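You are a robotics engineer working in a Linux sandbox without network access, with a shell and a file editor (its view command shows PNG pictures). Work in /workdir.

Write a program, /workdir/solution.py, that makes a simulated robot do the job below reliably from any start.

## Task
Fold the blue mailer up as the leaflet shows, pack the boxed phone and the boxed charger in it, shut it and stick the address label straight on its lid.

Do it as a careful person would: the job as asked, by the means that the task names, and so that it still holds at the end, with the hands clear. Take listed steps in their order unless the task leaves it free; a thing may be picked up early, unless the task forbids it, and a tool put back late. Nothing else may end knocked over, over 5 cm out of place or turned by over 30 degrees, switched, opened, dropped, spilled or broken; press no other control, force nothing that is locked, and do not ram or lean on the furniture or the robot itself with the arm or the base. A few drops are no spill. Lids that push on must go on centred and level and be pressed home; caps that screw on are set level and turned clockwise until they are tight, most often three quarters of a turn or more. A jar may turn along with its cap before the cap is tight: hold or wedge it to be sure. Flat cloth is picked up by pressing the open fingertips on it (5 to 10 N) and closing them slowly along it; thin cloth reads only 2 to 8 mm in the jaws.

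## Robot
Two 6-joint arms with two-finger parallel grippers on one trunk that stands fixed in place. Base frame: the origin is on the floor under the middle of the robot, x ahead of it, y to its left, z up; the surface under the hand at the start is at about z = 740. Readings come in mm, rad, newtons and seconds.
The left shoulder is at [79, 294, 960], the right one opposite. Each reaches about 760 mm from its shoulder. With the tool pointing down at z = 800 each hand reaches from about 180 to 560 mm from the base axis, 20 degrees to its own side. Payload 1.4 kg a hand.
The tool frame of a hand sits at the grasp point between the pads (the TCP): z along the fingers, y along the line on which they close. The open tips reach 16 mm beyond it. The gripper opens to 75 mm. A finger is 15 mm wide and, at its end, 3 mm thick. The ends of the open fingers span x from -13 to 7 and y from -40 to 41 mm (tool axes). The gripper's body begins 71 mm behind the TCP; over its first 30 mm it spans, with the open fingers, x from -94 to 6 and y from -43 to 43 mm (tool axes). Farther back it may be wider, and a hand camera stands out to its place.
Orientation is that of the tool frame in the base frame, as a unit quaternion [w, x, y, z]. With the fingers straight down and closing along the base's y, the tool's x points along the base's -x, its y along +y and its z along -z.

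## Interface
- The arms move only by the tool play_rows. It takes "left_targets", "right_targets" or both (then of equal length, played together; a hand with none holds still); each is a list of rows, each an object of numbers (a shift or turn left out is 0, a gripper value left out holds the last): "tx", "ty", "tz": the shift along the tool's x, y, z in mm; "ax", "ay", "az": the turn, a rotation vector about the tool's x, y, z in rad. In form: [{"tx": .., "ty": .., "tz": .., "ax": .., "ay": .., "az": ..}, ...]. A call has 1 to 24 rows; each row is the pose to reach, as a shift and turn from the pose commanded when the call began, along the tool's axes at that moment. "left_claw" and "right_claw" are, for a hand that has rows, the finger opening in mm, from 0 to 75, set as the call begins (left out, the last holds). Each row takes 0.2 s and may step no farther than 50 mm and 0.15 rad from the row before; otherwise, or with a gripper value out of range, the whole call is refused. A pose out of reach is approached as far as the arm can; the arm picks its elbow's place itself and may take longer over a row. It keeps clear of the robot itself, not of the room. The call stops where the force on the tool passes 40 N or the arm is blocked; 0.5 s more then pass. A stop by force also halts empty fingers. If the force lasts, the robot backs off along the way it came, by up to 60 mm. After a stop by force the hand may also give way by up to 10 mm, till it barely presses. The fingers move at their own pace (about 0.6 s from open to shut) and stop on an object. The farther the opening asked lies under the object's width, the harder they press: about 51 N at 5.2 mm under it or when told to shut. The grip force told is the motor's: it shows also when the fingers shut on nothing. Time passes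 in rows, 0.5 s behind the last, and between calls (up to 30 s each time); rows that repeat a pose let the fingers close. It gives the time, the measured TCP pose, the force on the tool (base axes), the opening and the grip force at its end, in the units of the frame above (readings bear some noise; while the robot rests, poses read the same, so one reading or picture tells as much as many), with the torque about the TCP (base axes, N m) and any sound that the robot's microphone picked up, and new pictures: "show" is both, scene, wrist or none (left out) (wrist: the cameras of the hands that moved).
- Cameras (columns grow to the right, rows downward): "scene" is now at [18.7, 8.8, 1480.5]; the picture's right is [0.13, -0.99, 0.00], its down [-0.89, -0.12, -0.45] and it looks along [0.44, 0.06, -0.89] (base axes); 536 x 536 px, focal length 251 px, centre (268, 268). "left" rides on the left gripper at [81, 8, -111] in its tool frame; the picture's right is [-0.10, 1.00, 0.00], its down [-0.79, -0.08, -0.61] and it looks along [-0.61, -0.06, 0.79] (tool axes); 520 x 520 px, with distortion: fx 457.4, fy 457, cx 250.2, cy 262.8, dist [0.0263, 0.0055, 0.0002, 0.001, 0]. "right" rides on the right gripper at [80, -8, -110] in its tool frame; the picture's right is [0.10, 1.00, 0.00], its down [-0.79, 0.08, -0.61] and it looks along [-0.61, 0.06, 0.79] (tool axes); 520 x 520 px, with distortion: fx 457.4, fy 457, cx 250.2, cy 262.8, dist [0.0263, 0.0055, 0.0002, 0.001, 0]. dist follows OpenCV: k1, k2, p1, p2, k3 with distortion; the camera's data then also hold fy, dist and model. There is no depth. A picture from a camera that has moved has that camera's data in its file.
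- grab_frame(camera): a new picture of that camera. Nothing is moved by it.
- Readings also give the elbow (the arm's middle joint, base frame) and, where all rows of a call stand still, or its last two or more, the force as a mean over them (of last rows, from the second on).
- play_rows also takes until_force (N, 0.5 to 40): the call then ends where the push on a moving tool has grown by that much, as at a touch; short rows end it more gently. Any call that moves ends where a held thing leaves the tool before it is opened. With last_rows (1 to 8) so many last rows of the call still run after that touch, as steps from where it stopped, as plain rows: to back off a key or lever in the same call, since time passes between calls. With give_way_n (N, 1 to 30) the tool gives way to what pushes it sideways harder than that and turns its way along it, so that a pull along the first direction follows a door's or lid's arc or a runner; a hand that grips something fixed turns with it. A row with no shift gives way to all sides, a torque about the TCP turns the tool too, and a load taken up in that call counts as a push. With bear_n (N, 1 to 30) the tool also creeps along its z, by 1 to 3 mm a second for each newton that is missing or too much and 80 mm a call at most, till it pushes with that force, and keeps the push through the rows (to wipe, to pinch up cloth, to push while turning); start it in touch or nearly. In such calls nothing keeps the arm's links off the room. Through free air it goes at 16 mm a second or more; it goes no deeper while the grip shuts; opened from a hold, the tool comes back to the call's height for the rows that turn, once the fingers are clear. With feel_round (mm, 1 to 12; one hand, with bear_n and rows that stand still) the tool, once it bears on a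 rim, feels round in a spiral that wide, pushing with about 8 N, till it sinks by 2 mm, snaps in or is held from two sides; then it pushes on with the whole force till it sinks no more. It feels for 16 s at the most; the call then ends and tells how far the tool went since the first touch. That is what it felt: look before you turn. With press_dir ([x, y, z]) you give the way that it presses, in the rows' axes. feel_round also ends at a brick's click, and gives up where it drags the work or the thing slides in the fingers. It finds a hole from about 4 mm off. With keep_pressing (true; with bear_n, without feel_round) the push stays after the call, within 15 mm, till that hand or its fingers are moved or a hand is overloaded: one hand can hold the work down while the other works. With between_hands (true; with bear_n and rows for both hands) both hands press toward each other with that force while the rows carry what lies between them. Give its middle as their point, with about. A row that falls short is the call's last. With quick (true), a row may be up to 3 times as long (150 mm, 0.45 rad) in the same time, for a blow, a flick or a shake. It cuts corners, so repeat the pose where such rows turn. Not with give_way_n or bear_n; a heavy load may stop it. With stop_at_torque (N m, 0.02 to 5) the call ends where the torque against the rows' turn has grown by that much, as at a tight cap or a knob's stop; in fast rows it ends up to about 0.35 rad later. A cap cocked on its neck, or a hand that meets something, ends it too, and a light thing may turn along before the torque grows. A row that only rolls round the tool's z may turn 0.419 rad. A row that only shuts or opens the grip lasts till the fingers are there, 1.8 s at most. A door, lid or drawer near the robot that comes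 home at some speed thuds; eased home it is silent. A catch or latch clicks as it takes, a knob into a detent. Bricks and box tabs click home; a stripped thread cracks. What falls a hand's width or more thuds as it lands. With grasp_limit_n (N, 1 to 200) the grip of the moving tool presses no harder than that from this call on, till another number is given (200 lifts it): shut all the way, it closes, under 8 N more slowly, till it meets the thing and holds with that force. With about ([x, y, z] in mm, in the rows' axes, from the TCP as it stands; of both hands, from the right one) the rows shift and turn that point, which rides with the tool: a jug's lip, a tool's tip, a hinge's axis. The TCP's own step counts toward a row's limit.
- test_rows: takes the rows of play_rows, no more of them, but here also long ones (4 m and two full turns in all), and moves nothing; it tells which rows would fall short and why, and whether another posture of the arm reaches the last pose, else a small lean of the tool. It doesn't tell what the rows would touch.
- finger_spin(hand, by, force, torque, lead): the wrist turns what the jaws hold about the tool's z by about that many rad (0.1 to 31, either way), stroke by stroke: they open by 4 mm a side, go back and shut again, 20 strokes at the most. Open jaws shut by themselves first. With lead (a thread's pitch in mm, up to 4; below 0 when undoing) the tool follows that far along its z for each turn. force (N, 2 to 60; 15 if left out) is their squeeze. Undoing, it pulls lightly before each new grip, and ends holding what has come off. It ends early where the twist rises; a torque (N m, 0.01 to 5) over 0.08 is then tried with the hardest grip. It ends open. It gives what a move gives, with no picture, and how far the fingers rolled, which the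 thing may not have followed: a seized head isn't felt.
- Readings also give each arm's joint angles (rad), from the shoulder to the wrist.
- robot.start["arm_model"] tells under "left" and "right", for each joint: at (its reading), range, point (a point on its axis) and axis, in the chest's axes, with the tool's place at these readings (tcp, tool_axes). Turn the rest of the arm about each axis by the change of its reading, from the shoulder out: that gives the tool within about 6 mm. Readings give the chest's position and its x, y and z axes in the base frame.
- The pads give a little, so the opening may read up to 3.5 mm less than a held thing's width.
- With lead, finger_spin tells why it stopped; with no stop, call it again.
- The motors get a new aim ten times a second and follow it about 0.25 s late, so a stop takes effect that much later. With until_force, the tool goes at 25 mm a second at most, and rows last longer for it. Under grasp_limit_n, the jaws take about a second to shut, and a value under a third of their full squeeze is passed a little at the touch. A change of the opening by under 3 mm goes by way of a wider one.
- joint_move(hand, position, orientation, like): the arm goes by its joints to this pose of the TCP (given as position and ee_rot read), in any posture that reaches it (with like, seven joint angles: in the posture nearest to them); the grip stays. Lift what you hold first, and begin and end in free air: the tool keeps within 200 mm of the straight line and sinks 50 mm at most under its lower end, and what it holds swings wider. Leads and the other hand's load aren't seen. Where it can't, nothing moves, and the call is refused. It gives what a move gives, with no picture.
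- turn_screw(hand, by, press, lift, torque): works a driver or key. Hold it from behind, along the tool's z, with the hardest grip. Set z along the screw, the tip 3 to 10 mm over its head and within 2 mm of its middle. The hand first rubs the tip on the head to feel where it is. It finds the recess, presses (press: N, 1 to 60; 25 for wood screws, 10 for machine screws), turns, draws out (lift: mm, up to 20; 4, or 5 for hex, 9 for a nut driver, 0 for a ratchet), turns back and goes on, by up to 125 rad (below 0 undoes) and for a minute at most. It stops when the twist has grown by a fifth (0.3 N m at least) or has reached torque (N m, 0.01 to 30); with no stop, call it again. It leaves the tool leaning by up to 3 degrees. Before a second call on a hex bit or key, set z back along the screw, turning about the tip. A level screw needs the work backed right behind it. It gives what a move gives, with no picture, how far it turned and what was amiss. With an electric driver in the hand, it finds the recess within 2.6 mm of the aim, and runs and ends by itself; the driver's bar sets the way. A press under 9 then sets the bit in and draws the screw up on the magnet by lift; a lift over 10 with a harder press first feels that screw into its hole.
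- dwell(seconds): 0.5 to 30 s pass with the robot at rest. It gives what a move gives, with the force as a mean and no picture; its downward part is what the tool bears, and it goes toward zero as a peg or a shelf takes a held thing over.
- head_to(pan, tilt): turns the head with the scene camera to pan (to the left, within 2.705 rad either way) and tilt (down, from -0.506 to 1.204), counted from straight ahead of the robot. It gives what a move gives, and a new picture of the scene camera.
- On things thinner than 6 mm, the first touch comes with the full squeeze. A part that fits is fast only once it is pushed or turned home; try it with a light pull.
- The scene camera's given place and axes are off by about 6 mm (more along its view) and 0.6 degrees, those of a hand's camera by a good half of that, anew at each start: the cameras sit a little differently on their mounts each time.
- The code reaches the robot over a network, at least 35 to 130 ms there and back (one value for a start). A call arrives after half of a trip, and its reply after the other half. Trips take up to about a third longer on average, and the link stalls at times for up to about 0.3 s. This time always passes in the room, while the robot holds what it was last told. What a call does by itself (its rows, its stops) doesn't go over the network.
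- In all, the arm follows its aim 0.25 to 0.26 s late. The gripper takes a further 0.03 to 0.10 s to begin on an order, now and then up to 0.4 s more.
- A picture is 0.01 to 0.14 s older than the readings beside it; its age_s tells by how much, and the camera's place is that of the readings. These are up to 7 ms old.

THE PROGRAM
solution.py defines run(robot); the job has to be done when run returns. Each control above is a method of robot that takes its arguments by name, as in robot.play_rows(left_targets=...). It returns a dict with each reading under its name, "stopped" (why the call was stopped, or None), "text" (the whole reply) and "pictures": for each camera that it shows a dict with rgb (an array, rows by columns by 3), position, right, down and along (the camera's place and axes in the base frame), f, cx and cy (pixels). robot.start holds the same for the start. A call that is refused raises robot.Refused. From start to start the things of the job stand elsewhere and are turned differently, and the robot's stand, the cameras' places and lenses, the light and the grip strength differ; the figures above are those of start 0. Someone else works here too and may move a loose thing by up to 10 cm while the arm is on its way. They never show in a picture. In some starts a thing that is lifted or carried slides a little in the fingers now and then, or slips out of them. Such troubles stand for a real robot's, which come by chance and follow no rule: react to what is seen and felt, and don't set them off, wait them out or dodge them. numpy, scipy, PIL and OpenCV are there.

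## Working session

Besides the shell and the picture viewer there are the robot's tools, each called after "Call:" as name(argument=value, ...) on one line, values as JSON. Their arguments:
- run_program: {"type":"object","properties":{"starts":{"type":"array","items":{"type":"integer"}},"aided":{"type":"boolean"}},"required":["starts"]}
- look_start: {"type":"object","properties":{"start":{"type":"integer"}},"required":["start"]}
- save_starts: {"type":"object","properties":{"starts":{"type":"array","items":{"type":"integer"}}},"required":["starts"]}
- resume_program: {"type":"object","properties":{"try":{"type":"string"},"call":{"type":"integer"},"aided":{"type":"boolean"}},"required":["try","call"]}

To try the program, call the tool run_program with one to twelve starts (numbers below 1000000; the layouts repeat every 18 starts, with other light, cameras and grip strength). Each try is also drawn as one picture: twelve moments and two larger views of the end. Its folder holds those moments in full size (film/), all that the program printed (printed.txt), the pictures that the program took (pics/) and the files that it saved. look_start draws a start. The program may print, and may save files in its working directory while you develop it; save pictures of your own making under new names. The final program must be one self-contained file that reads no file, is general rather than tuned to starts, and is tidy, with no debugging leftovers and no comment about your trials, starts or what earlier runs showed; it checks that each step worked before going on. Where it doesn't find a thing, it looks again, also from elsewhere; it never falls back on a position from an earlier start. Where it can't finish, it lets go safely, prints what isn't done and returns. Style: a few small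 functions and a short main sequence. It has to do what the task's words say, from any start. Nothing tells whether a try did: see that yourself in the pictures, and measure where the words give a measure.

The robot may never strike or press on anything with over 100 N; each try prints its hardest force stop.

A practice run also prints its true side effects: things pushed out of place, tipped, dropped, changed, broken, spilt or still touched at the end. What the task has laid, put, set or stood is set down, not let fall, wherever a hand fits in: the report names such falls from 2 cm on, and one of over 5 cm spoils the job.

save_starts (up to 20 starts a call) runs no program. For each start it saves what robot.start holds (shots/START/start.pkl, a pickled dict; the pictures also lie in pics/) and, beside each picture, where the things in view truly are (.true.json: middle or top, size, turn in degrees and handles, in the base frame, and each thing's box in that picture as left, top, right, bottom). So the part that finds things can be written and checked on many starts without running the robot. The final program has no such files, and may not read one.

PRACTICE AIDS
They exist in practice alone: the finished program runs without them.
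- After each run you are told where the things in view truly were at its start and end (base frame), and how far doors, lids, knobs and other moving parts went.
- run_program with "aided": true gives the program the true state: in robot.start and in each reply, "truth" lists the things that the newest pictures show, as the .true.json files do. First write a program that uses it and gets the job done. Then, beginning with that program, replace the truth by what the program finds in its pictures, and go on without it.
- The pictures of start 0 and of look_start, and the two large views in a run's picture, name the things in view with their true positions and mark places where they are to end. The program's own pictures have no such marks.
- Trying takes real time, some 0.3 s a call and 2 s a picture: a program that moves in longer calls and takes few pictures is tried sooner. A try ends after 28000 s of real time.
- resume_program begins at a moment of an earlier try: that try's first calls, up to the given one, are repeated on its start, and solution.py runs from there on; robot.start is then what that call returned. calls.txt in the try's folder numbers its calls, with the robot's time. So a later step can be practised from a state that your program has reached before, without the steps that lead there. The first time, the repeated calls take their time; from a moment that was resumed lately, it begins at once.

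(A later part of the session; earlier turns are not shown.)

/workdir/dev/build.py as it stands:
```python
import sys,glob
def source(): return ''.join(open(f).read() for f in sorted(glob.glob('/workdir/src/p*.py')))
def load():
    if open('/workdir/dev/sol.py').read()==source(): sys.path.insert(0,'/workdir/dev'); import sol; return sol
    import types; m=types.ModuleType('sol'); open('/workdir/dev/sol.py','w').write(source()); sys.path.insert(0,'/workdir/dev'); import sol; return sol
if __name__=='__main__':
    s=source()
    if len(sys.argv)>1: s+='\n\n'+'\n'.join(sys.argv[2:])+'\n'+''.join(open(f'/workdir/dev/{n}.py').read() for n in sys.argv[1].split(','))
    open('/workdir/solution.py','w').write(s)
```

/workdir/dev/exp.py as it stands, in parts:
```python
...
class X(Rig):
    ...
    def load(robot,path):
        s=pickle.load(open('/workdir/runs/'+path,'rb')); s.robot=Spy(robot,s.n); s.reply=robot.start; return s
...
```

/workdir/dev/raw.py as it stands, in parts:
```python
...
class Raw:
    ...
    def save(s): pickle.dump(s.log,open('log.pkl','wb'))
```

Call:
run_program(starts=[243], aided=true)

```text
start 243: the program ran to its end; ended at 381 s after 213 calls; force stops 0; side effects: pc mailer right inner is still touched; picture: runs/115_start243/film.png
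truly, at the start (base frame, mm): blue mailer middle [317.0, 37.0, 741.0], turned -120.0 degrees; boxed phone middle [257.0, -281.0, 749.0], turned -20.0 degrees; blue mailer inside top [320.0, 35.0, 743.0], turned -120.0 degrees; boxed charger middle [465.0, -353.0, 750.0], turned 142.0 degrees; address label middle [405.0, 331.0, 815.0], turned -70.0 degrees; blue mailer front wall middle [245.0, 79.0, 741.0], turned to 0.0 degrees (shut 90.0, open 0.0); blue mailer right back ear middle [330.0, -101.0, 741.0], turned to 0.0 degrees (shut 90.0, open 0.0); blue mailer left front ear middle [303.0, 176.0, 741.0], turned to -0.0 degrees (shut 90.0, open 0.0); blue mailer right wall top middle [236.0, -101.0, 741.0], turned to -0.0 degrees (shut 90.0, open 0.0); blue mailer right inner wall middle [219.0, -130.0, 741.0], turned to -0.0 degrees (shut 90.0, open 0.0); blue mailer right outer wall middle [254.0, -71.0, 741.0], turned to -0.0 degrees (shut 90.0, open 0.0); blue mailer right front ear middle [189.0, -19.0, 741.0], turned to -0.0 degrees (shut 90.0, open 0.0); blue mailer right lid wing middle [406.0, -136.0, 741.0], turned to 0.0 degrees (shut 90.0, open 0.0); blue mailer left outer wall middle [379.0, 145.0, 741.0], turned to -0.0 degrees (shut 90.0, open 0.0); blue mailer back wall middle [388.0, -5.0, 741.0], turned to -0.0 degrees (shut 90.0, open 0.0); blue mailer left wall top middle [397.0, 175.0, 741.0], turned to -0.0 degrees (shut 90.0, open 0.0)
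truly, at the end (base frame, mm): blue mailer middle [346.0, -25.0, 742.0], turned -90.0 degrees; boxed phone middle [261.0, -372.0, 749.0], turned -19.0 degrees; blue mailer inside top [350.0, -25.0, 743.0], turned -90.0 degrees; boxed charger middle [436.0, -321.0, 750.0], turned 142.0 degrees; address label middle [405.0, 331.0, 815.0], turned -70.0 degrees; blue mailer right inner wall middle [345.0, -219.0, 741.0], turned to 0.5 degrees (shut 90.0, open 0.0); blue mailer right wall top middle [345.0, -185.0, 742.0], turned to -0.6 degrees (shut 90.0, open 0.0); blue mailer right outer wall middle [345.0, -150.0, 742.0], turned to -0.0 degrees (shut 90.0, open 0.0); blue mailer right back ear middle [420.0, -138.0, 760.0], turned to 0.2 degrees (shut 90.0, open 0.0); blue mailer right front ear middle [265.0, -137.0, 750.0], turned to 0.0 degrees (shut 90.0, open 0.0); blue mailer right lid wing middle [485.0, -131.0, 811.0], turned to 0.1 degrees (shut 90.0, open 0.0); blue mailer back wall middle [422.0, -26.0, 761.0], turned to 37.6 degrees (shut 90.0, open 0.0); blue mailer front wall middle [264.0, -25.0, 750.0], turned to 16.4 degrees (shut 90.0, open 0.0); blue mailer left lid wing middle [486.0, 79.0, 811.0], turned to 0.0 degrees (shut 90.0, open 0.0); blue mailer left inner wall middle [346.0, 169.0, 742.0], turned to 0.0 degrees (shut 90.0, open 0.0); blue mailer left wall top middle [346.0, 135.0, 742.0], turned to -0.1 degrees (shut 90.0, open 0.0)
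truly, parts that move: blue mailer front wall turns from 90 (shut) to 0 (open) degrees: 0 at the start, 0 to 52.6 on the way, 16.4 at the end; blue mailer right back ear turns from 90 (shut) to 0 (open) degrees: 0 at the start, 0 to 0.3 on the way, 0.2 at the end; blue mailer left front ear turns from 90 (shut) to 0 (open) degrees: -0 at the start, -0 to 0.2 on the way, 0.2 at the end; blue mailer right wall top turns from 90 (shut) to 0 (open) degrees: -0 at the start, -0.6 to 0.1 on the way, -0.6 at the end; blue mailer right inner wall turns from 90 (shut) to 0 (open) degrees: -0 at the start, -0.1 to 0.5 on the way, 0.5 at the end; blue mailer right outer wall turns from 90 (shut) to 0 (open) degrees: -0 at the start, -0 to 0.9 on the way, -0 at the end; blue mailer right front ear turns from 90 (shut) to 0 (open) degrees: -0 at the start, -0 to -0 on the way, 0 at the end; blue mailer right lid wing turns from 90 (shut) to 0 (open) degrees: 0 at the start, 0 to 0.1 on the way, 0.1 at the end
fold the back wall 213 M[346 -25 -0.2] F=16 B=38
```

```bash
cd /workdir; cp keep/plain_113.py solution.py; d=$(ls -d runs/*_start243 | tail -1); echo $d; sed -n '/=== 0/,$p' $d/log.txt | cut -c1-190 | head -130
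```

```text
runs/115_start243
=== 0 start the front wall (call 60, clock 113, real 92, cpu 7) M[317 37 -30.3] 
 63   TRACK ['s', 'l', 'r'] err [1.6 0.3 0.3]  (0.2s)
 64 park/travel:519              l [-193.3  190.4  286.6] e[-1.1 -1.4  0.8] w75 g0 r6 | M[317 37 -30.0] 
 65 park/travel:519              r [ 107.9 -326.9  286.8] e[-0.3  0.3  1. ] w75 g0 r4 | M[317 37 -30.2] 
   SWING 66 left [ 1.3  0.3 -0.3] [2.7 0.7 2.6] None
   SWING 67 right [ 1.7 -1.3 -1. ] [ 2.2  2.4 -3.1] None
      find scene phone [ 261.4 -285.7  740. ] 70 score 0.69
      find scene charger [ 470.  -358.7  740. ] 54 score 0.80
   SWING 69 left [-1.6  1.3 -1.2] [3.1 0.5 1.6] None
   SWING 70 right [-0.3  0.7  0.9] [-1.2 -3.1 -0.5] None
 71 travel/travel:519            r [ 328.8 -268.    51.3] e[-0.9 -1.  -1.7] w28 g0 r5 | M[317 37 -30.0] 
 73 slide_good/press:578         r [ 328.4 -268.    26.2] e[-1.3 -1.  -2.8] w28 g0 r6 | M[317 37 -30.0] 
 74 slide_good/press:579         r [ 328.7 -266.9   25.1] e[-0.9  0.1  2.1] w28 g0 r6 | M[317 37 -30.0] 
   MOVED 75 boxed charger [ 466. -353.  750.] -> [ 436. -321.  750.] 142.0
 75 make_room/slide_good:1595    r [ 285.5 -254.8   22.1] e[-3.1  1.2 -0.9] w28 g0 r8 | M[317 37 -30.0] 
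 76 slide_good/lift:587          r [ 286.9 -254.3   48.8] e[1.4 0.5 1.7] w28 g0 r2 | M[317 37 -30.0] 
 77 stand_by/travel:518          r [ 286.5 -254.6   48.7] e[0.9 0.3 1.6] w28 g0 r3 | M[317 37 -30.0] 
 78 stand_by/travel:519          r [ 111.3 -158.9  234.5] e[ 0.5 -0.2  1.2] w75 g0 r5 | M[317 37 -30.0] 
 79 stand_by/travel:519          l [-83.  176.1 231.2] e[-0.6  1.  -2.1] w75 g0 r1 | M[317 37 -30.3] 
 82   TRACK ['s', 'l', 'r'] err [1.7 0.4 0.3]  (0.2s)
 83 park/travel:519              l [-193.6  190.8  287. ] e[-1.4 -1.   1.2] w75 g0 r5 | M[317 37 -30.0] 
 84 park/travel:519              r [ 107.6 -327.5  286.4] e[-0.5 -0.2  0.6] w75 g0 r2 | M[317 37 -30.2] 
   SWING 85 left [ 0.5 -1.1 -0.2] [2.2 0.5 1.5] None
   SWING 86 right [ 1.4 -2.2 -1.6] [ 0.7  3.7 -3.7] None
      find scene charger [ 441.4 -325.6  740. ] 51 score 0.80
   SWING 88 left [1.9 1.5 2.7] [1.8 1.8 0.4] None
   SWING 89 right [2.2 1.8 2. ] [ 2.  -2.6  1.4] None
 90 travel/travel:519            r [ 110.1 -310.1   46.9] e[-2.4 -1.6 -2.1] w29 g0 r4 | M[317 37 -30.0] 
 92 slide_good/press:578         r [ 111.1 -306.8   24.6] e[-1.3  1.8 -0.4] w29 g0 r3 | M[317 37 -30.0] 
 93 slide_good/press:579         r [ 111.2 -307.9   17.7] e[-1.2  0.6 -1.3] w28 g0 r1 | M[317 37 -30.0] 
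   MOVED 94 boxed phone [ 257. -281.  749.] -> [ 261. -372.  749.] -19.0
 94 make_room/slide_good:1595    r [ 161.4 -387.5   18.3] e[ 3.9 -1.  -0.7] w28 g0 r8 | M[317 37 -30.0] 
 95 slide_good/lift:587          r [ 162.9 -387.2   45.5] e[1.5 0.3 2.1] w28 g0 r3 | M[317 37 -30.0] 
 96 stand_by/travel:518          r [ 162.8 -387.5   45.4] e[ 1.5 -0.   2.1] w28 g0 r4 | M[317 37 -30.0] 
 97 stand_by/travel:519          r [ 111.  -158.6  234.3] e[0.2 0.1 1. ] w75 g0 r3 | M[317 37 -30.0] 
 98 stand_by/travel:519          l [-82.  175.7 231.3] e[ 0.3  0.5 -2. ] w75 g0 r4 | M[317 37 -30.3] 
101   TRACK ['s', 'l', 'r'] err [1.5 0.2 0.3]  (0.2s)
102 park/travel:519              l [-193.1  190.4  286.5] e[-0.9 -1.6  0.7] w75 g0 r3 | M[317 37 -30.0] 
103 park/travel:519              r [ 107.5 -326.6  286.8] e[-0.8  0.4  1. ] w75 g0 r6 | M[317 37 -30.2] 
   SWING 104 left [ 0.8 -2.8 -4.9] [2.9 0.6 2.2] None
   SWING 105 right [-0.4 -2.3 -3. ] [ 2.4 -0.6  2.1] None
      find scene phone [ 263.9 -377.   740. ] 72 score 0.76
   SWING 107 left [1.5 3.5 1.8] [2.  0.1 0.9] None
   SWING 108 right [0.5 1.4 1.8] [ 0.6 -3.3  0.9] None
110 travel/travel:519            l [ -1.9 238.3  18.7] e[-1.9 -1.7 -1.3] w0 g40 r3 | M[317 37 -30.3] 
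112   TRACK ['s', 'l'] err [2.2 0.5 0.2] lw:4/0 (0.1s)
114 travel/travel:519            r [   0.6 -241.1   18.4] e[ 0.6 -1.1 -1.6] w0 g44 r3 | M[317 37 -30.0] 
116   TRACK ['s', 'r'] err [2.1 -0.3 0.2]  (0.2s)
118 slide_mailer/together:1110   l [ -0.3 238.4   5.7] e[-0.3 -1.6 -0.3] w0 g40 r4 | M[317 37 -30.0] 
118 slide_mailer/together:1110   r [   0.5 -237.5    6.4] e[0.5 2.5 0.4] w0 g44 r2 | M[317 37 -30.0] 
119 slide_mailer/together:1110   l [  0.9 226.    0.9] e[ 0.9 -0.   0.9] w0 g40 r6 | M[315 36 -30.0] 
119 slide_mailer/together:1110   r [  -0.6 -229.4    1.4] e[-0.6 -3.4  1.4] w0 g44 r6 | M[315 36 -30.0] 
120 slide_mailer/together:1110   l [-44.2 169.7   1.2] e[8.  8.2 1.2] w0 g41 r7 | M[346 -21 -4.0] 
120 slide_mailer/together:1110   r [ 165.6 -232.5    0.4] e[-8.7 -2.9  0.4] w0 g45 r7 | M[346 -21 -4.0] 
121 line_up/slide_mailer:1124    l [-67.2 153.8   1.8] e[-15.   -7.7   1.8] w0 g40 r5 | M[335 -24 0.0] 
121 line_up/slide_mailer:1124    r [ 171.9 -231.4    0.6] e[-2.4 -1.7  0.6] w0 g45 r3 | M[335 -24 0.0] 
122 line_up/slide_mailer:1124    l [-63.3 155.1   0.7] e[-11.2  -6.4   0.7] w0 g41 r5 | M[337 -24 0.0] 
122 line_up/slide_mailer:1124    r [ 174.3 -229.3    0.4] e[-0.1  0.4  0.4] w0 g44 r6 | M[337 -24 0.0] 
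123 slide_mailer/together:1110   l [  1.4 243.7  26. ] e[ 1.4 -0.3  1. ] w0 g40 r3 | M[338 -24 0.0] 
123 slide_mailer/together:1110   r [   1.5 -243.7   24.3] e[ 1.5  0.3 -0.7] w0 g44 r3 | M[338 -24 0.0] 
124 stand_by/travel:518          r [   5.5 -244.4   38.5] e[ 1.8 -2.2 -0.6] w0 g44 r3 | M[338 -24 0.0] 
125 stand_by/travel:519          r [  17.  -192.8  235.1] e[0.5 0.1 1.8] w75 g0 r4 | M[338 -24 -0.2] 
126 stand_by/travel:518          l [-26.4 243.   73.1] e[-1.5 -0.3 -0.1] w0 g40 r5 | M[338 -24 -0.3] 
127 stand_by/travel:519          l [ 16.9 193.3 236.2] e[0.5 0.5 2.9] w75 g0 r5 | M[338 -24 0.0] 
130   TRACK ['s', 'l', 'r'] err [2.1 0.3 -0.0]  (0.3s)
131 travel/travel:519            l [ -3.3 240.8  18.5] e[-3.3  0.8 -1.5] w0 g45 r3 | M[338 -24 -0.1] 
133   TRACK ['s', 'l'] err [2.2 -0.3 0.1]  (0.2s)
135 travel/travel:519            r [  -3.3 -240.4   17.7] e[-3.3 -0.4 -2.3] w0 g41 r4 | M[338 -24 0.0] 
137   TRACK ['s', 'r'] err [1.4 -0.6 0.2]  (0.2s)
139 slide_mailer/together:1110   l [  2.9 241.    4.6] e[ 2.9  1.  -1.4] w0 g44 r5 | M[338 -24 0.0] 
139 slide_mailer/together:1110   r [   0.3 -241.2    5.1] e[ 0.3 -1.2 -0.9] w0 g40 r5 | M[338 -24 0.0] 
140 slide_mailer/together:1110   l [  1.4 233.5   1.7] e[1.4 7.5 1.7] w0 g44 r7 | M[337 -21 -1.0] 
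140 slide_mailer/together:1110   r [   0.7 -225.7   -0.2] e[ 0.7  0.3 -0.2] w0 g41 r5 | M[337 -21 -1.0] 
141 slide_mailer/together:1110   l [  3.9 232.2   1.7] e[-10.5   4.9   1.7] w0 g44 r10 | M[340 -22 0.0] 
141 slide_mailer/together:1110   r [   5.3 -225.8   -0.4] e[-9.1 -1.1 -0.4] w0 g40 r8 | M[340 -22 0.0] 
142 line_up/slide_mailer:1124    l [  4.9 231.5   1.9] e[-9.5  4.2  1.9] w0 g44 r10 | M[342 -22 0.0] 
142 line_up/slide_mailer:1124    r [   8.5 -225.4   -0.3] e[-5.9 -0.7 -0.3] w0 g40 r8 | M[342 -22 0.0] 
143 line_up/slide_mailer:1124    l [  8.6 231.3   1.9] e[-5.8  3.9  1.9] w0 g44 r11 | M[343 -22 0.0] 
143 line_up/slide_mailer:1124    r [  10.5 -225.3   -0.6] e[-3.9 -0.6 -0.6] w0 g40 r8 | M[343 -22 0.0] 
144 slide_mailer/together:1110   l [  0.4 245.   25.3] e[0.4 1.  0.3] w0 g45 r3 | M[343 -22 0.0] 
144 slide_mailer/together:1110   r [   1.2 -245.7   25.3] e[ 1.2 -1.7  0.3] w0 g41 r3 | M[343 -22 0.0] 
145 stand_by/travel:518          l [ 15.8 233.6  63.9] e[1.4 0.6 0.9] w0 g44 r7 | M[343 -22 0.0] 
146 stand_by/travel:519          l [ 17.2 193.5 235.2] e[0.8 0.7 1.9] w75 g0 r4 | M[343 -22 0.0] 
147 stand_by/travel:518          r [   1.6 -245.8   25.7] e[ 1.6 -1.8  0.7] w0 g40 r4 | M[343 -22 0.0] 
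148 stand_by/travel:519          r [  16.8 -192.9  234.1] e[ 0.4 -0.   0.8] w75 g0 r6 | M[343 -22 0.0] 
151   TRACK ['s', 'l', 'r'] err [2.5 0.6 0.2]  (0.2s)
152 park/travel:519              r [ -98.8 -278.2  287.2] e[-0.6 -0.1  1.4] w75 g0 r5 | M[343 -22 0.1] 
154 travel/travel:519            l [-84.5  47.2  23.2] e[-3.   2.2 -2.5] w75 g0 r4 | M[343 -22 0.0] 
156   TRACK ['s', 'l'] err [1.7 0.5 0.4]  (0.1s)
158 pry_front/press:578          l [-81.5  44.    6. ] e[ 0.  -1.  -0.7] w75 g0 r6 | M[343 -22 0.0] 
159 pry_front/press:579          l [-82.8  43.3   1.2] e[-1.3 -1.7  0.5] w75 g0 r20 | M[343 -22 0.0] 
160 step/pry_front:1161          l [-88.4  43.9   0.9] e[-5.9 -1.1 -0.2] w59 g8 r19 | M[342 -22 0.2] 
161 step/pry_front:1162          l [-86.1  42.1  10.7] e[ 1.5 -1.4  0.5] w59 g8 r17 | M[342 -22 0.2] F=17
162 step/pry_front:1165          l [-79.6  42.   20.9] e[1.7 0.4 0.6] w55 g15 r16 | M[342 -22 0.0] F=37
163 step/pry_front:1166          l [-83.3  42.8  23.2] e[-1.   1.2  1.2] w61 g0 r7 | M[343 -22 0.2] F=13
164 step/pry_front:1167          l [-91.4  41.7  84.5] e[-1.   0.1 -0.5] w70 g0 r10 | M[343 -22 0.2] F=13
165 stand_by/travel:519          l [ 17.6 194.4 234.6] e[0.5 1.6 1.3] w75 g0 r7 | M[343 -22 0.2] F=13
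166 stand_by/travel:519          r [  15.9 -193.8  230.8] e[ 0.1 -0.8 -2.4] w75 g0 r1 | M[343 -22 0.0] F=13
169   TRACK ['s', 'l', 'r'] err [1.8 0.4 0.3] F:12/13 (0.5s)
170 park/travel:519              r [ -98.5 -278.   287.3] e[-0.7 -0.2  1.5] w75 g0 r6 | M[343 -22 0.2] F=13
171 travel/travel:519            l [-82.3  45.9  23.5] e[-2.1  0.9 -2.2] w75 g0 r3 | M[343 -22 0.2] F=13
173   TRACK ['s', 'l'] err [1.0 0.1 0.2]  (0.1s)
175 pry_front/press:578          l [-80.6  44.7   5.5] e[-0.4 -0.3 -1.2] w75 g0 r5 | M[343 -22 0.2] F=13
176 pry_front/press:579          l [-81.7  43.6   1.2] e[-1.6 -1.4  0.4] w75 g0 r18 | M[343 -22 0.2] F=13
177 step/pry_front:1161          l [-87.   43.6   0.9] e[-5.8 -1.4 -0.2] w59 g12 r19 | M[340 -22 0.2] F=13
178 step/pry_front:1162          l [-84.7  42.4  10.4] e[ 1.5 -1.1  0.2] w59 g11 r19 | M[340 -22 0.2] F=29
179 step/pry_front:1165          l [-78.3  42.2  23.2] e[1.7 0.1 2.9] w49 g21 r16 | M[341 -22 0.6] F=53
180 step/pry_front:1166          l [-80.5  44.7  20.5] e[-1.9  2.6  0.3] w55 g0 r4 | M[341 -21 1.2] F=22
181 step/pry_front:1167          l [-90.2  41.8  84.1] e[-1.2 -0.2 -0.9] w70 g0 r11 | M[341 -21 1.2] F=22
182 stand_by/travel:519          l [ 18.2 194.2 233.8] e[0.7 1.4 0.5] w75 g0 r6 | M[341 -21 1.3] F=22
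183 stand_by/travel:519          r [  15.2 -193.5  230.9] e[-0.2 -0.5 -2.3] w75 g0 r6 | M[341 -21 1.0] F=22
186   TRACK ['s', 'l', 'r'] err [2.4 0.3 0.4] F:22/22 (0.4s)
=== 1 raise the back wall (call 186, clock 327, real 305, cpu 16) M[341 -21 1.0] F=22
188 travel/travel:519            r [-65.1  -1.6  34.4] e[-2.4 -1.6 -2.6] w75 g0 r3 | M[341 -21 1.2] F=22
190   TRACK ['s', 'r'] err [2.7 0.2 0.1] rt:3/0 (0.1s)
192 step/raise_back:1193         r [-64.   -0.3  35.4] e[-1.4 -0.3 -1.7] w75 g0 r9 | M[341 -21 1.2] F=22
193 step/raise_back:1194         r [-65.8  -3.   10.8] e[-3.1 -3.  -1.2] w75 g0 r11 | M[343 -21 2.5] t11 F=11
195 travel/travel:519            l [231.5 105.2   9.6] e[-2.   0.2 -1.9] w0 g43 r7 | M[343 -21 2.5] t11 F=11
197 step/raise_back:1196         l [232.8 104.6   8.7] e[-0.6 -0.4 -2.8] w0 g43 r12 | M[343 -21 2.5] t11 F=11
198 step/raise_back:1197         l [232.7  56.9  18.6] e[ 2.9  2.9 -0.3] w0 g43 r13 | M[343 -24 1.0] t11 F=12
199 step/raise_back:1198         r [-64.2  -3.6   6.8] e[-1.9 -3.6 -0.1] w75 g0 r25 | M[344 -24 0.8] F=12 B=12 Lid=7
200 step/raise_back:1199         l [ 55.8  46.8 165.1] e[-8.7  1.8 -6.1] w0 g42 r7 | M[346 -25 -0.2] F=11 B=88 Lid=8
201 step/raise_back:1200         l [206.6  46.7  89.1] e[-1.1  1.6  0.2] w0 g42 r5 | M[346 -25 -0.2] F=11 B=39
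202 raise_back/lift:587          r [-63.8  -3.2  32.6] e[-1.   0.7  0.8] w75 g0 r3 | M[346 -25 -0.2] F=16 B=38
203 travel/travel:518            r [  -2.2 -152.9   31.5] e[ 0.4 -1.6 -0.1] w75 g0 r5 | M[345 -25 0.0] F=16 B=38
204 travel/travel:519            r [   0.1 -206.2   32.7] e[ 0.1 -1.2 -0.3] w66 g0 r8 | M[345 -25 0.0] F=16 B=38
206   TRACK ['s', 'r'] err [2.8 0.3 -0.2] F:15/16 B:39/38 (1.0s)
208 raise_back/press:578         r [  -0.1 -206.1    8. ] e[-0.1 -1.1 -1. ] w66 g0 r5 | M[345 -25 0.0] F=16 B=38
209 raise_back/press:579         r [  -0.1 -209.2    4.2] e[-0.1 -4.2  1.2] w66 g0 r27 | M[345 -25 0.0] F=16 B=38
210 stand_by/travel:518          l [173.1 147.  142.1] e[ 0.2  2.3 -3.4] w0 g43 r6 | M[346 -25 0.0] F=16 B=38
```

```bash
cd /workdir; python3 - <<'E'
from PIL import Image, ImageDraw
d='runs/114_start243/pics/'
names=['197_scene','216_scene','221_scene','238_scene','246_scene','252_scene','269_scene','277_scene']
W=Image.new('RGB',(1600,1200))
for i,n in enumerate(names):
    im=Image.open(d+n+'.png').convert('RGB').crop((170,130,390,350)).resize((400,400),Image.LANCZOS)
    ImageDraw.Draw(im).text((4,4),n,fill='yellow'); W.paste(im,(i%4*400,i//4*400))
for i,n in enumerate(['222_right','239_right','247_left','253_right']):
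    im=Image.open(d+n+'.png').convert('RGB').resize((400,400),Image.LANCZOS)
    ImageDraw.Draw(im).text((4,4),n,fill='yellow'); W.paste(im,(i%4*400,800))
W.save('/tmp/m243.png')
E
cat dev/revive.py
```

```text
"""revive.py RUNDIR 'CALL,STEP,SCENEPIC,python dict of angles,seated' ...: write a states.pkl for resuming a plain try"""
import sys,json; sys.path.insert(0,'/workdir/dev')
from off import *
src=open('/workdir/dev/dry.py').read(); exec(src[src.index('class Fake'):src.index('import traceback')])
run=sys.argv[1]; D=f'/workdir/runs/{run}'; files=sorted(glob.glob(D+'/pics/*.png'),key=lambda f:int(os.path.basename(f).split('_')[0]))[3:]
def pic(f):
    d=json.load(open(f[:-3]+'json')); d['rgb']=cv2.imread(f)[...,::-1].copy(); return d
def grab(s,camera):
    f=s.files.pop(0); assert camera in f,(f,camera); return dict(pictures={camera:pic(f)})
Fake.grab_frame=grab
r=Fake(int(run.split('start')[1])); r.files=list(files); c=r.cell=Cell(r); learn_arms(c)
np.set_printoptions(precision=3); print(c.mailer.pose[:2,3],heading(c.mailer.pose),c.arms['left'].error[:6],c.arms['right'].error[:6])
with open(D+'/states.pkl','wb') as f:
    for spec in sys.argv[2:]:
        n,k,first,pose,angles,seated,extra=eval(spec); c.angles.update(angles); c.seated=set(seated); c.mailer.pose=on_table(*pose)
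        for s in seated: c.angles.update({(name,s):a for name,a in SEATED.items()})
        r.files=[x for x in files if int(os.path.basename(x).split('_')[0]) in first]; c.robot=r
        views=[View(c,x.split('_')[-1][:-4]) for x in list(r.files)]
        c.mailer.pose,c.angles=track(c,views); exec(extra); print(n,c.mailer.pose[:2,3],heading(c.mailer.pose),{k:float(v) for k,v in c.angles.items() if v})
        c.robot=None
        pickle.dump(dict(k=k,what='',n=n,cell=pickle.dumps(c.__dict__|dict(arms={h:a.__dict__ for h,a in c.arms.items()},mailer=c.mailer.__dict__,label=c.label.__dict__,goods=[g.__dict__ for g in c.goods])),T={},start=r.start,plain=True),f)
```

View /tmp/m243.png

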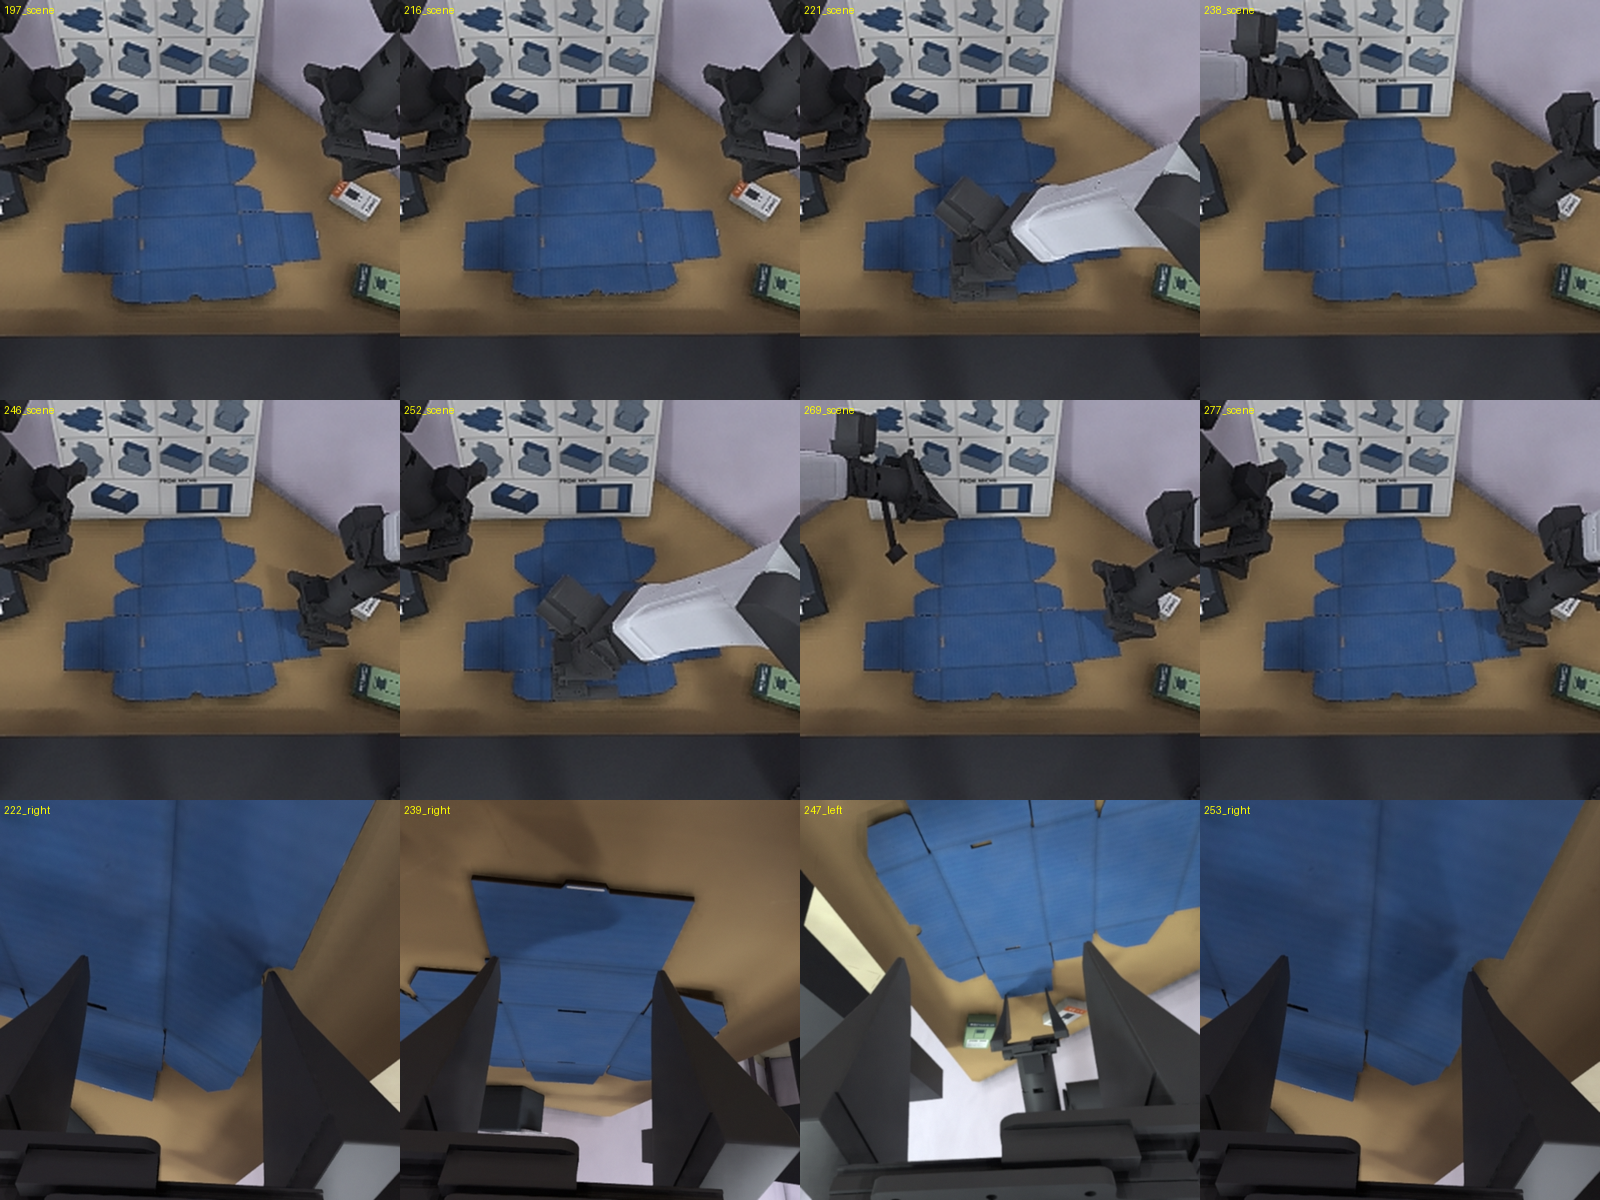

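```bash
cd /workdir; ls shots | tr '\n' ' '; sed -n '/class Fake/,/import traceback/p' dev/dry.py; cat src/p3_see.py | sed -n '/^def find_room/,/^def /p'
```

```text
0 1 10 1000 1001 1002 1003 1004 1005 1006 1007 1008 1009 1010 1011 1012 1013 1014 1015 1016 1017 1018 11 12 13 14 15 16 17 2 201 232 3 4 5 6 7 8 9 class Fake:
    class Refused(Exception): pass
    def __init__(s,k):
        s.start=pickle.load(open(f'/workdir/shots/{k}/start.pkl','rb')); s.k=k; s.T={h:read_tool(s.start,h) for h in SIDE}; s.w=dict.fromkeys(SIDE,75); s.n=s.rows=0
    def reply(s):
        r=dict(text='heard: click',stopped=None); s.n+=1
        for h in SIDE:
            a=s.cell.arms[h]; T=fk(h,a.goal_q) if s.soft else s.T[h]
            r.update({h+'_position':T[:3,3],h+'_ee_rot':np.roll(Rotation.from_matrix(T[:3,:3]).as_quat(),1),h+'_width':s.w[h],h+'_finger_force':18})
        return r
    def joint_move(s,hand,position,orientation):
        s.T[hand]=frame(Rotation.from_quat(np.roll(orientation,-1)).as_matrix(),position); s.soft=False; return s.reply()
    def play_rows(s,**kw):
        s.soft=True
        for h in SIDE:
            s.w[h]=kw.get(h+'_claw',s.w[h]); s.rows+=len(kw.get(h+'_targets',[]))
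        return s.reply()
    def grab_frame(s,camera):
        for f in sorted(glob.glob(f'/workdir/runs/*_start{s.k}/cal.pkl')): return dict(pictures=dict(scene=pickle.load(open(f,'rb'))['views'][0]['picture']))
        try: return pickle.load(open(f'/workdir/runs/076_start{s.k}/survey.pkl','rb'))
        except OSError: return s.start
import traceback,fine
def find_room(cell, view):
    """Measure the table's corner, its front edge and the foot of the leaflet that stands across the corner."""
    middle = on_table(*cell.mailer.pose[:2, 3])
    plan = view.plan(view.table + view.card, middle, 130, 5) > .5
    plan = cv2.morphologyEx(cv2.morphologyEx(np.uint8(plan), cv2.MORPH_CLOSE, np.ones((3, 3))), cv2.MORPH_OPEN, np.ones((7, 7)))
    parts = cv2.connectedComponents(plan)[1]
    y, x = (np.array(np.nonzero(parts == parts[130, 130])) - 130) * 5 + middle[1::-1, 3:]
    left, right = np.percentile(x + y, 99.8), np.percentile(x - y, 99.8)
    cell.corner, cell.front = ((left + right) / 2, (left - right) / 2), np.percentile(x, 1)
    cell.leaflet = np.median([x[np.abs(y - cell.corner[1] - side) < 10].max() for side in range(-100, 101, 20)])


def packed_pose(box, good, yaw=90):
```

Call:
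save_starts(starts=[243])

```text
shots/243: start.pkl, pics/000_scene.true.json, pics/000_right.true.json, pics/000_left.true.json
```

```bash
cd /workdir; python3 dev/revive.py 114_start243 "191,1,(216,217,218),(358,-22,3),{'front':20},(),''" ; python3 - <<'E'
import json,glob
for f in glob.glob('/workdir/shots/243/pics/*scene*.true.json'):
    for t in json.load(open(f)):
        if 'mailer' not in str(t.get('name')): print(t)
E
```

```text
[318.276  37.47 ] -30.063888448118302 [ 0.005 -0.001 -0.001 -0.062  0.009  0.027] [-0.001  0.003 -0.007 -0.1    0.006 -0.058]
191 [366.005 -21.149] 3.214089267034031 {'front': 20.0, 'back': -0.3, 'lid': 1.0, 'tuck': -0.4, ('front ear', 1): 1.0, ('back ear', 1): 1.0, ('wing', 1): 0.8, ('outer', 1): 0.7, ('top', 1): 0.5, ('inner', 1): 0.5, ('front ear', -1): -0.5, ('back ear', -1): 0.2, ('wing', -1): -0.1, ('outer', -1): -0.7, ('top', -1): 0.9, ('inner', -1): 0.9}
Traceback (most recent call last):
  File "<stdin>", line 4, in <module>
AttributeError: 'str' object has no attribute 'get'
```

```bash
cd /workdir; python3 - <<'E'
import json,glob,pickle,sys
for f in glob.glob('/workdir/shots/243/pics/*scene*.true.json'):
    d=json.load(open(f)); d=[v for v in d.values() if isinstance(v,list)][0]
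    for t in d:
        if 'mailer' not in str(t.get('name')): print(t)
st=pickle.load(open('/workdir/runs/114_start243/states.pkl','rb')); c=pickle.loads(st['cell']); print(c['leaflet'],c['corner'],c['front'],c['place'][:2,3])
E
python3 dev/build.py h "UNTIL=2" "TRIES=2" "RESUME=('114_start243',191)"
```

```text
{'name': 'boxed phone', 'centre': [257.0, -281.0, 749.0], 'size': [56.0, 128.0, 19.0], 'yaw': -20.0, 'tilt': 0, 'foot_top_z': [740.0, 759.0], 'box': [338, 276, 385, 307]}
{'name': 'boxed charger', 'centre': [465.0, -353.0, 750.0], 'size': [46.0, 78.0, 20.0], 'yaw': 142.0, 'tilt': 0, 'foot_top_z': [740.0, 760.0], 'box': [363, 227, 388, 241]}
{'name': 'address label', 'centre': [405.0, 331.0, 815.0], 'size': [60.0, 80.0, 0.0], 'yaw': -70.0, 'tilt': 0, 'foot_top_z': [815.0, 816.0], 'box': [147, 226, 171, 254]}
633.2757242511198 (np.float64(940.7757242511199), np.float64(34.969531023531204)) 198.2757242511198 [349.34609588 -28.08803654]
```

Call:
resume_program(try="114_start243", call=191, aided=true)

```text
start 243: the program ran to its end; ended at 457 s after 63 calls; force stops 1, the hardest at 40 N; side effects: none; picture: runs/117_start243/film.png
truly, at the start (base frame, mm): blue mailer middle [317.0, 37.0, 741.0], turned -120.0 degrees; boxed phone middle [257.0, -281.0, 749.0], turned -20.0 degrees; blue mailer inside top [320.0, 35.0, 743.0], turned -120.0 degrees; boxed charger middle [465.0, -353.0, 750.0], turned 142.0 degrees; address label middle [405.0, 331.0, 815.0], turned -70.0 degrees; blue mailer front wall middle [245.0, 79.0, 741.0], turned to 0.0 degrees (shut 90.0, open 0.0); blue mailer right back ear middle [330.0, -101.0, 741.0], turned to 0.0 degrees (shut 90.0, open 0.0); blue mailer left front ear middle [303.0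, 176.0, 741.0], turned to -0.0 degrees (shut 90.0, open 0.0); blue mailer right wall top middle [236.0, -101.0, 741.0], turned to -0.0 degrees (shut 90.0, open 0.0); blue mailer right inner wall middle [219.0, -130.0, 741.0], turned to -0.0 degrees (shut 90.0, open 0.0); blue mailer right outer wall middle [254.0, -71.0, 741.0], turned to -0.0 degrees (shut 90.0, open 0.0); blue mailer right front ear middle [189.0, -19.0, 741.0], turned to -0.0 degrees (shut 90.0, open 0.0); blue mailer right lid wing middle [406.0, -136.0, 741.0], turned to 0.0 degrees (shut 90.0, open 0.0); blue mailer left outer wall middle [379.0, 145.0, 741.0], turned to -0.0 degrees (shut 90.0, open 0.0); blue mailer back wall middle [388.0, -5.0, 741.0], turned to -0.0 degrees (shut 90.0, open 0.0); blue mailer left wall top middle [397.0, 175.0, 741.0], turned to -0.0 degrees (shut 90.0, open 0.0)
truly, at the end (base frame, mm): blue mailer middle [363.0, -22.0, 742.0], turned -87.0 degrees; boxed phone middle [262.0, -359.0, 749.0], turned -19.0 degrees; blue mailer inside top [367.0, -22.0, 743.0], turned -87.0 degrees; boxed charger middle [438.0, -322.0, 750.0], turned 142.0 degrees; address label middle [405.0, 331.0, 815.0], turned -70.0 degrees; blue mailer left inner wall middle [353.0, 171.0, 742.0], turned to 0.1 degrees (shut 90.0, open 0.0); blue mailer right inner wall middle [374.0, -216.0, 742.0], turned to 0.1 degrees (shut 90.0, open 0.0); blue mailer left wall top middle [355.0, 137.0, 742.0], turned to -0.1 degrees (shut 90.0, open 0.0); blue mailer right wall top middle [372.0, -182.0, 742.0], turned to -0.1 degrees (shut 90.0, open 0.0); blue mailer left outer wall middle [357.0, 102.0, 742.0], turned to 0.3 degrees (shut 90.0, open 0.0); blue mailer right outer wall middle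 [370.0, -147.0, 742.0], turned to -0.0 degrees (shut 90.0, open 0.0); blue mailer left back ear middle [439.0, 94.0, 742.0], turned to 0.1 degrees (shut 90.0, open 0.0); blue mailer right front ear middle [288.0, -139.0, 746.0], turned to 0.1 degrees (shut 90.0, open 0.0); blue mailer right back ear middle [451.0, -130.0, 742.0], turned to 0.1 degrees (shut 90.0, open 0.0); blue mailer left front ear middle [276.0, 86.0, 746.0], turned to 0.2 degrees (shut 90.0, open 0.0); label feeder middle [446.0, 346.0, 777.0], turned -70.0 degrees
truly, parts that move: blue mailer front wall turns from 90 (shut) to 0 (open) degrees: 0 at the start, 0 to 48.5 on the way, 9.4 at the end; blue mailer right back ear turns from 90 (shut) to 0 (open) degrees: 0 at the start, 0 to 0.1 on the way, 0.1 at the end; blue mailer left front ear turns from 90 (shut) to 0 (open) degrees: -0 at the start, -0 to 0.3 on the way, 0.2 at the end; blue mailer right wall top turns from 90 (shut) to 0 (open) degrees: -0 at the start, -0.1 to -0 on the way, -0.1 at the end; blue mailer right inner wall turns from 90 (shut) to 0 (open) degrees: -0 at the start, -0 to 0.1 on the way, 0.1 at the end; blue mailer right outer wall turns from 90 (shut) to 0 (open) degrees: -0 at the start, -0.1 to 0.3 on the way, -0 at the end; blue mailer right front ear turns from 90 (shut) to 0 (open) degrees: -0 at the start, -0 to 0.2 on the way, 0.1 at the end; blue mailer right lid wing turns from 90 (shut) to 0 (open) degrees: 0 at the start, 0 to 0 on the way, 0 at the end
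raise the back wall FAILED Trouble('it does not work') 254 M[363 -22 3.0] F=9
```

```bash
cd /workdir; cp keep/plain_113.py solution.py; d=$(ls -d runs/*_start243* | tail -1); echo $d; cat $d/log.txt | cut -c1-190 | head -70
```

```text
runs/117_start243
=== 1 raise the back wall (call 192, clock 338, real 1, cpu 1) M[363 -23 3.0] 
   SWING 193 right [ 3.9 -1.3  1.4] [ 0.2 -0.2  0.1] None
195 travel/travel:519            r [-65.2  -1.3  34.3] e[-2.6 -1.3 -2.8] w75 g0 r2 | M[363 -23 2.8] F=20
197   TRACK ['s', 'r'] err [3.0 0.7 0.2]  (0.1s)
199 step/raise_back:1193         r [-63.6  -0.6  35.3] e[-0.9 -0.6 -1.8] w75 g0 r6 | M[363 -23 2.8] F=20
200 step/raise_back:1194         r [-65.2  -1.2  14. ] e[-2.6 -1.2  2. ] w75 g0 r15 | M[363 -23 2.8] t3 F=3 B=-3
   SWING 201 left [-0.1 -0.6 -1. ] [ 0.3 -1.7 13. ] None
203 travel/travel:519            l [232.5 106.1   9.7] e[-1.   1.1 -1.8] w0 g40 r4 | M[363 -23 2.8] t3 F=3 B=-3
205 step/raise_back:1196         l [234.  103.5  10.7] e[ 0.5 -1.5 -0.8] w0 g40 r2 | M[363 -23 2.8] t3 F=3 B=-3
206 step/raise_back:1197         l [230.3  54.7  17.6] e[ 0.4  0.7 -1.4] w0 g40 r2 | M[363 -23 2.8] t3 F=3 B=-3
207 step/raise_back:1198         r [-63.2  -2.    7.2] e[-0.9 -2.   0.3] w74 g0 r25 | M[363 -23 3.0] F=8
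208 step/raise_back:1199         l [ 49.1  44.4 168.7] e[-15.4  -0.6  -2.4] w0 g41 r6 | M[363 -23 3.0] F=8
209 step/raise_back:1200         l [206.5  45.2  88.1] e[-1.2  0.  -0.8] w0 g40 r4 | M[363 -23 3.0] F=8
210 raise_back/lift:587          r [-63.6  -1.7  33.2] e[-0.5  0.3  0.9] w75 g0 r4 | M[363 -23 3.0] F=10
211 travel/travel:518            r [  -2.1 -177.9   31.6] e[-1.1 -1.7 -0.4] w75 g0 r3 | M[363 -23 3.0] F=10
212 travel/travel:519            r [   0.4 -207.1   33.1] e[ 0.4 -2.1  0.1] w66 g0 r6 | M[363 -23 3.0] F=10
214   TRACK ['s', 'r'] err [3.2 1.7 -0.1] F:10/10 B:1/-0 (0.4s)
216 raise_back/press:578         r [  -3.  -206.6    7.2] e[-3.  -1.6 -1.8] w66 g0 r6 | M[363 -23 3.0] F=10
217 raise_back/press:579         r [  -0.9 -209.     4.5] e[-0.9 -4.   1.5] w66 g0 r27 | M[363 -23 3.0] F=10
218 stand_by/travel:518          l [165.8 134.2 147.8] e[-1.9 -1.1 -2. ] w0 g40 r1 | M[363 -22 3.0] F=10
219 stand_by/travel:519          l [ 25.1 191.5 233.8] e[-1.  -0.3  0.5] w75 g0 r7 | M[363 -22 3.0] F=10
221   TRACK ['s', 'l'] err [3.1 -0.3 0.4] F:9/10 B:-2/0 (0.4s)
222 release/lift:587             r [  -1.  -205.9   36.3] e[2.1 1.2 1.6] w66 g0 r5 | M[363 -22 3.0] F=10
223 stand_by/travel:519          r [   4.7 -193.6  234.9] e[-0.2 -0.1  1.6] w75 g0 r3 | M[363 -22 3.0] F=10
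225 travel/travel:519            r [-65.1  -1.2  34. ] e[-2.5 -1.2 -3.1] w75 g0 r4 | M[363 -22 3.0] F=10
227   TRACK ['s', 'r'] err [2.7 0.8 0.2]  (0.1s)
229 step/raise_back:1193         r [-63.5  -0.8  35.9] e[-0.9 -0.8 -1.1] w75 g0 r7 | M[363 -22 3.0] F=10
230 step/raise_back:1194         r [-64.5  -1.7  13.8] e[-1.9 -1.7  1.7] w75 g0 r15 | M[363 -22 3.0] t2 F=2 B=-2
232 travel/travel:519            l [231.6 105.6   9.1] e[-1.9  0.6 -2.5] w0 g44 r6 | M[363 -22 3.0] t2 F=2 B=-2
234 step/raise_back:1196         l [233.5 103.2  11. ] e[ 0.  -1.8 -0.6] w0 g44 r9 | M[363 -22 3.0] t2 F=2 B=-2
235 step/raise_back:1197         l [230.2  55.   17.8] e[ 0.4  1.  -1.1] w0 g44 r8 | M[363 -22 3.0] t2 F=2 B=-2
236 step/raise_back:1198         r [-62.6  -3.    7.1] e[-0.3 -3.   0.2] w75 g0 r25 | M[363 -22 3.0] F=8
237 step/raise_back:1199         l [ 50.5  44.4 168.5] e[-14.   -0.6  -2.6] w0 g44 r6 | M[363 -22 3.0] F=8
238 step/raise_back:1200         l [206.3  45.3  87.9] e[-1.4  0.2 -1. ] w0 g44 r4 | M[363 -22 3.0] F=8
239 raise_back/lift:587          r [-63.3  -2.5  33.1] e[-0.8  0.5  0.8] w75 g0 r3 | M[363 -22 3.0] F=9
240 travel/travel:518            r [  -5.2 -154.9   30.8] e[-1.4 -2.8 -0.6] w75 g0 r2 | M[363 -23 3.0] F=9
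241 travel/travel:519            r [   0.5 -207.1   32.9] e[ 0.5 -2.1 -0.1] w66 g0 r6 | M[363 -23 3.0] F=9
243   TRACK ['s', 'r'] err [3.0 1.8 0.1] F:9/9 B:0/-0 (0.4s)
245 raise_back/press:578         r [   0.4 -203.9    7. ] e[ 0.4  1.1 -2. ] w66 g0 r6 | M[363 -23 3.0] F=9
246 raise_back/press:579         r [  -1.8 -207.4    4.8] e[-1.8 -2.4  1.8] w66 g0 r26 | M[363 -23 3.0] F=9
247 stand_by/travel:518          l [154.3 134.1 149.4] e[-4.1  0.1 -3.7] w0 g45 r5 | M[363 -22 3.0] F=9
249 stand_by/travel:519          l [ 25.  190.5 232.5] e[-1.7 -1.2 -0.7] w75 g0 r6 | M[363 -22 3.0] F=9
251   TRACK ['s', 'l'] err [3.1 -0.4 0.3] F:8/9 B:-2/0 Lid:3/-0 (0.5s)
   TROUBLE it does not work
Traceback (most recent call last):
  File "solution.py", line 2042, in run
    step(cell, *task, **({'tries': TRIES} if OPT('TRIES') else {}))
    ~~~~^^^^^^^^^^^^^^^^^^^^^^^^^^^^^^^^^^^^^^^^^^^^^^^^^^^^^^^^^^^
  File "solution.py", line 1881, in step
    raise Trouble('it does not work')
<run_path>.Trouble: it does not work

252 run/let_go:1831              r [   0.3 -204.1    6. ] e[2.9 1.1 1.1] w66 g0 r14 | M[363 -22 3.0] F=9
253 release/lift:587             r [   1.8 -202.5   37.9] e[1.6 1.6 1.9] w66 g0 r4 | M[363 -22 3.0] F=9
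254 stand_by/travel:519          r [   5.4 -193.2  234.7] e[0.1 0.3 1.5] w75 g0 r3 | M[363 -22 3.0] F=9
=== stop raise the back wall FAILED Trouble('it does not work') M[363 -22 3.0] F=9 [{'name': 'address label', 'centre': [405.0, 331.0, 815.0], 'size': [60.0, 80.0, 0.0], 'yaw': -70.0, 'tilt'
```

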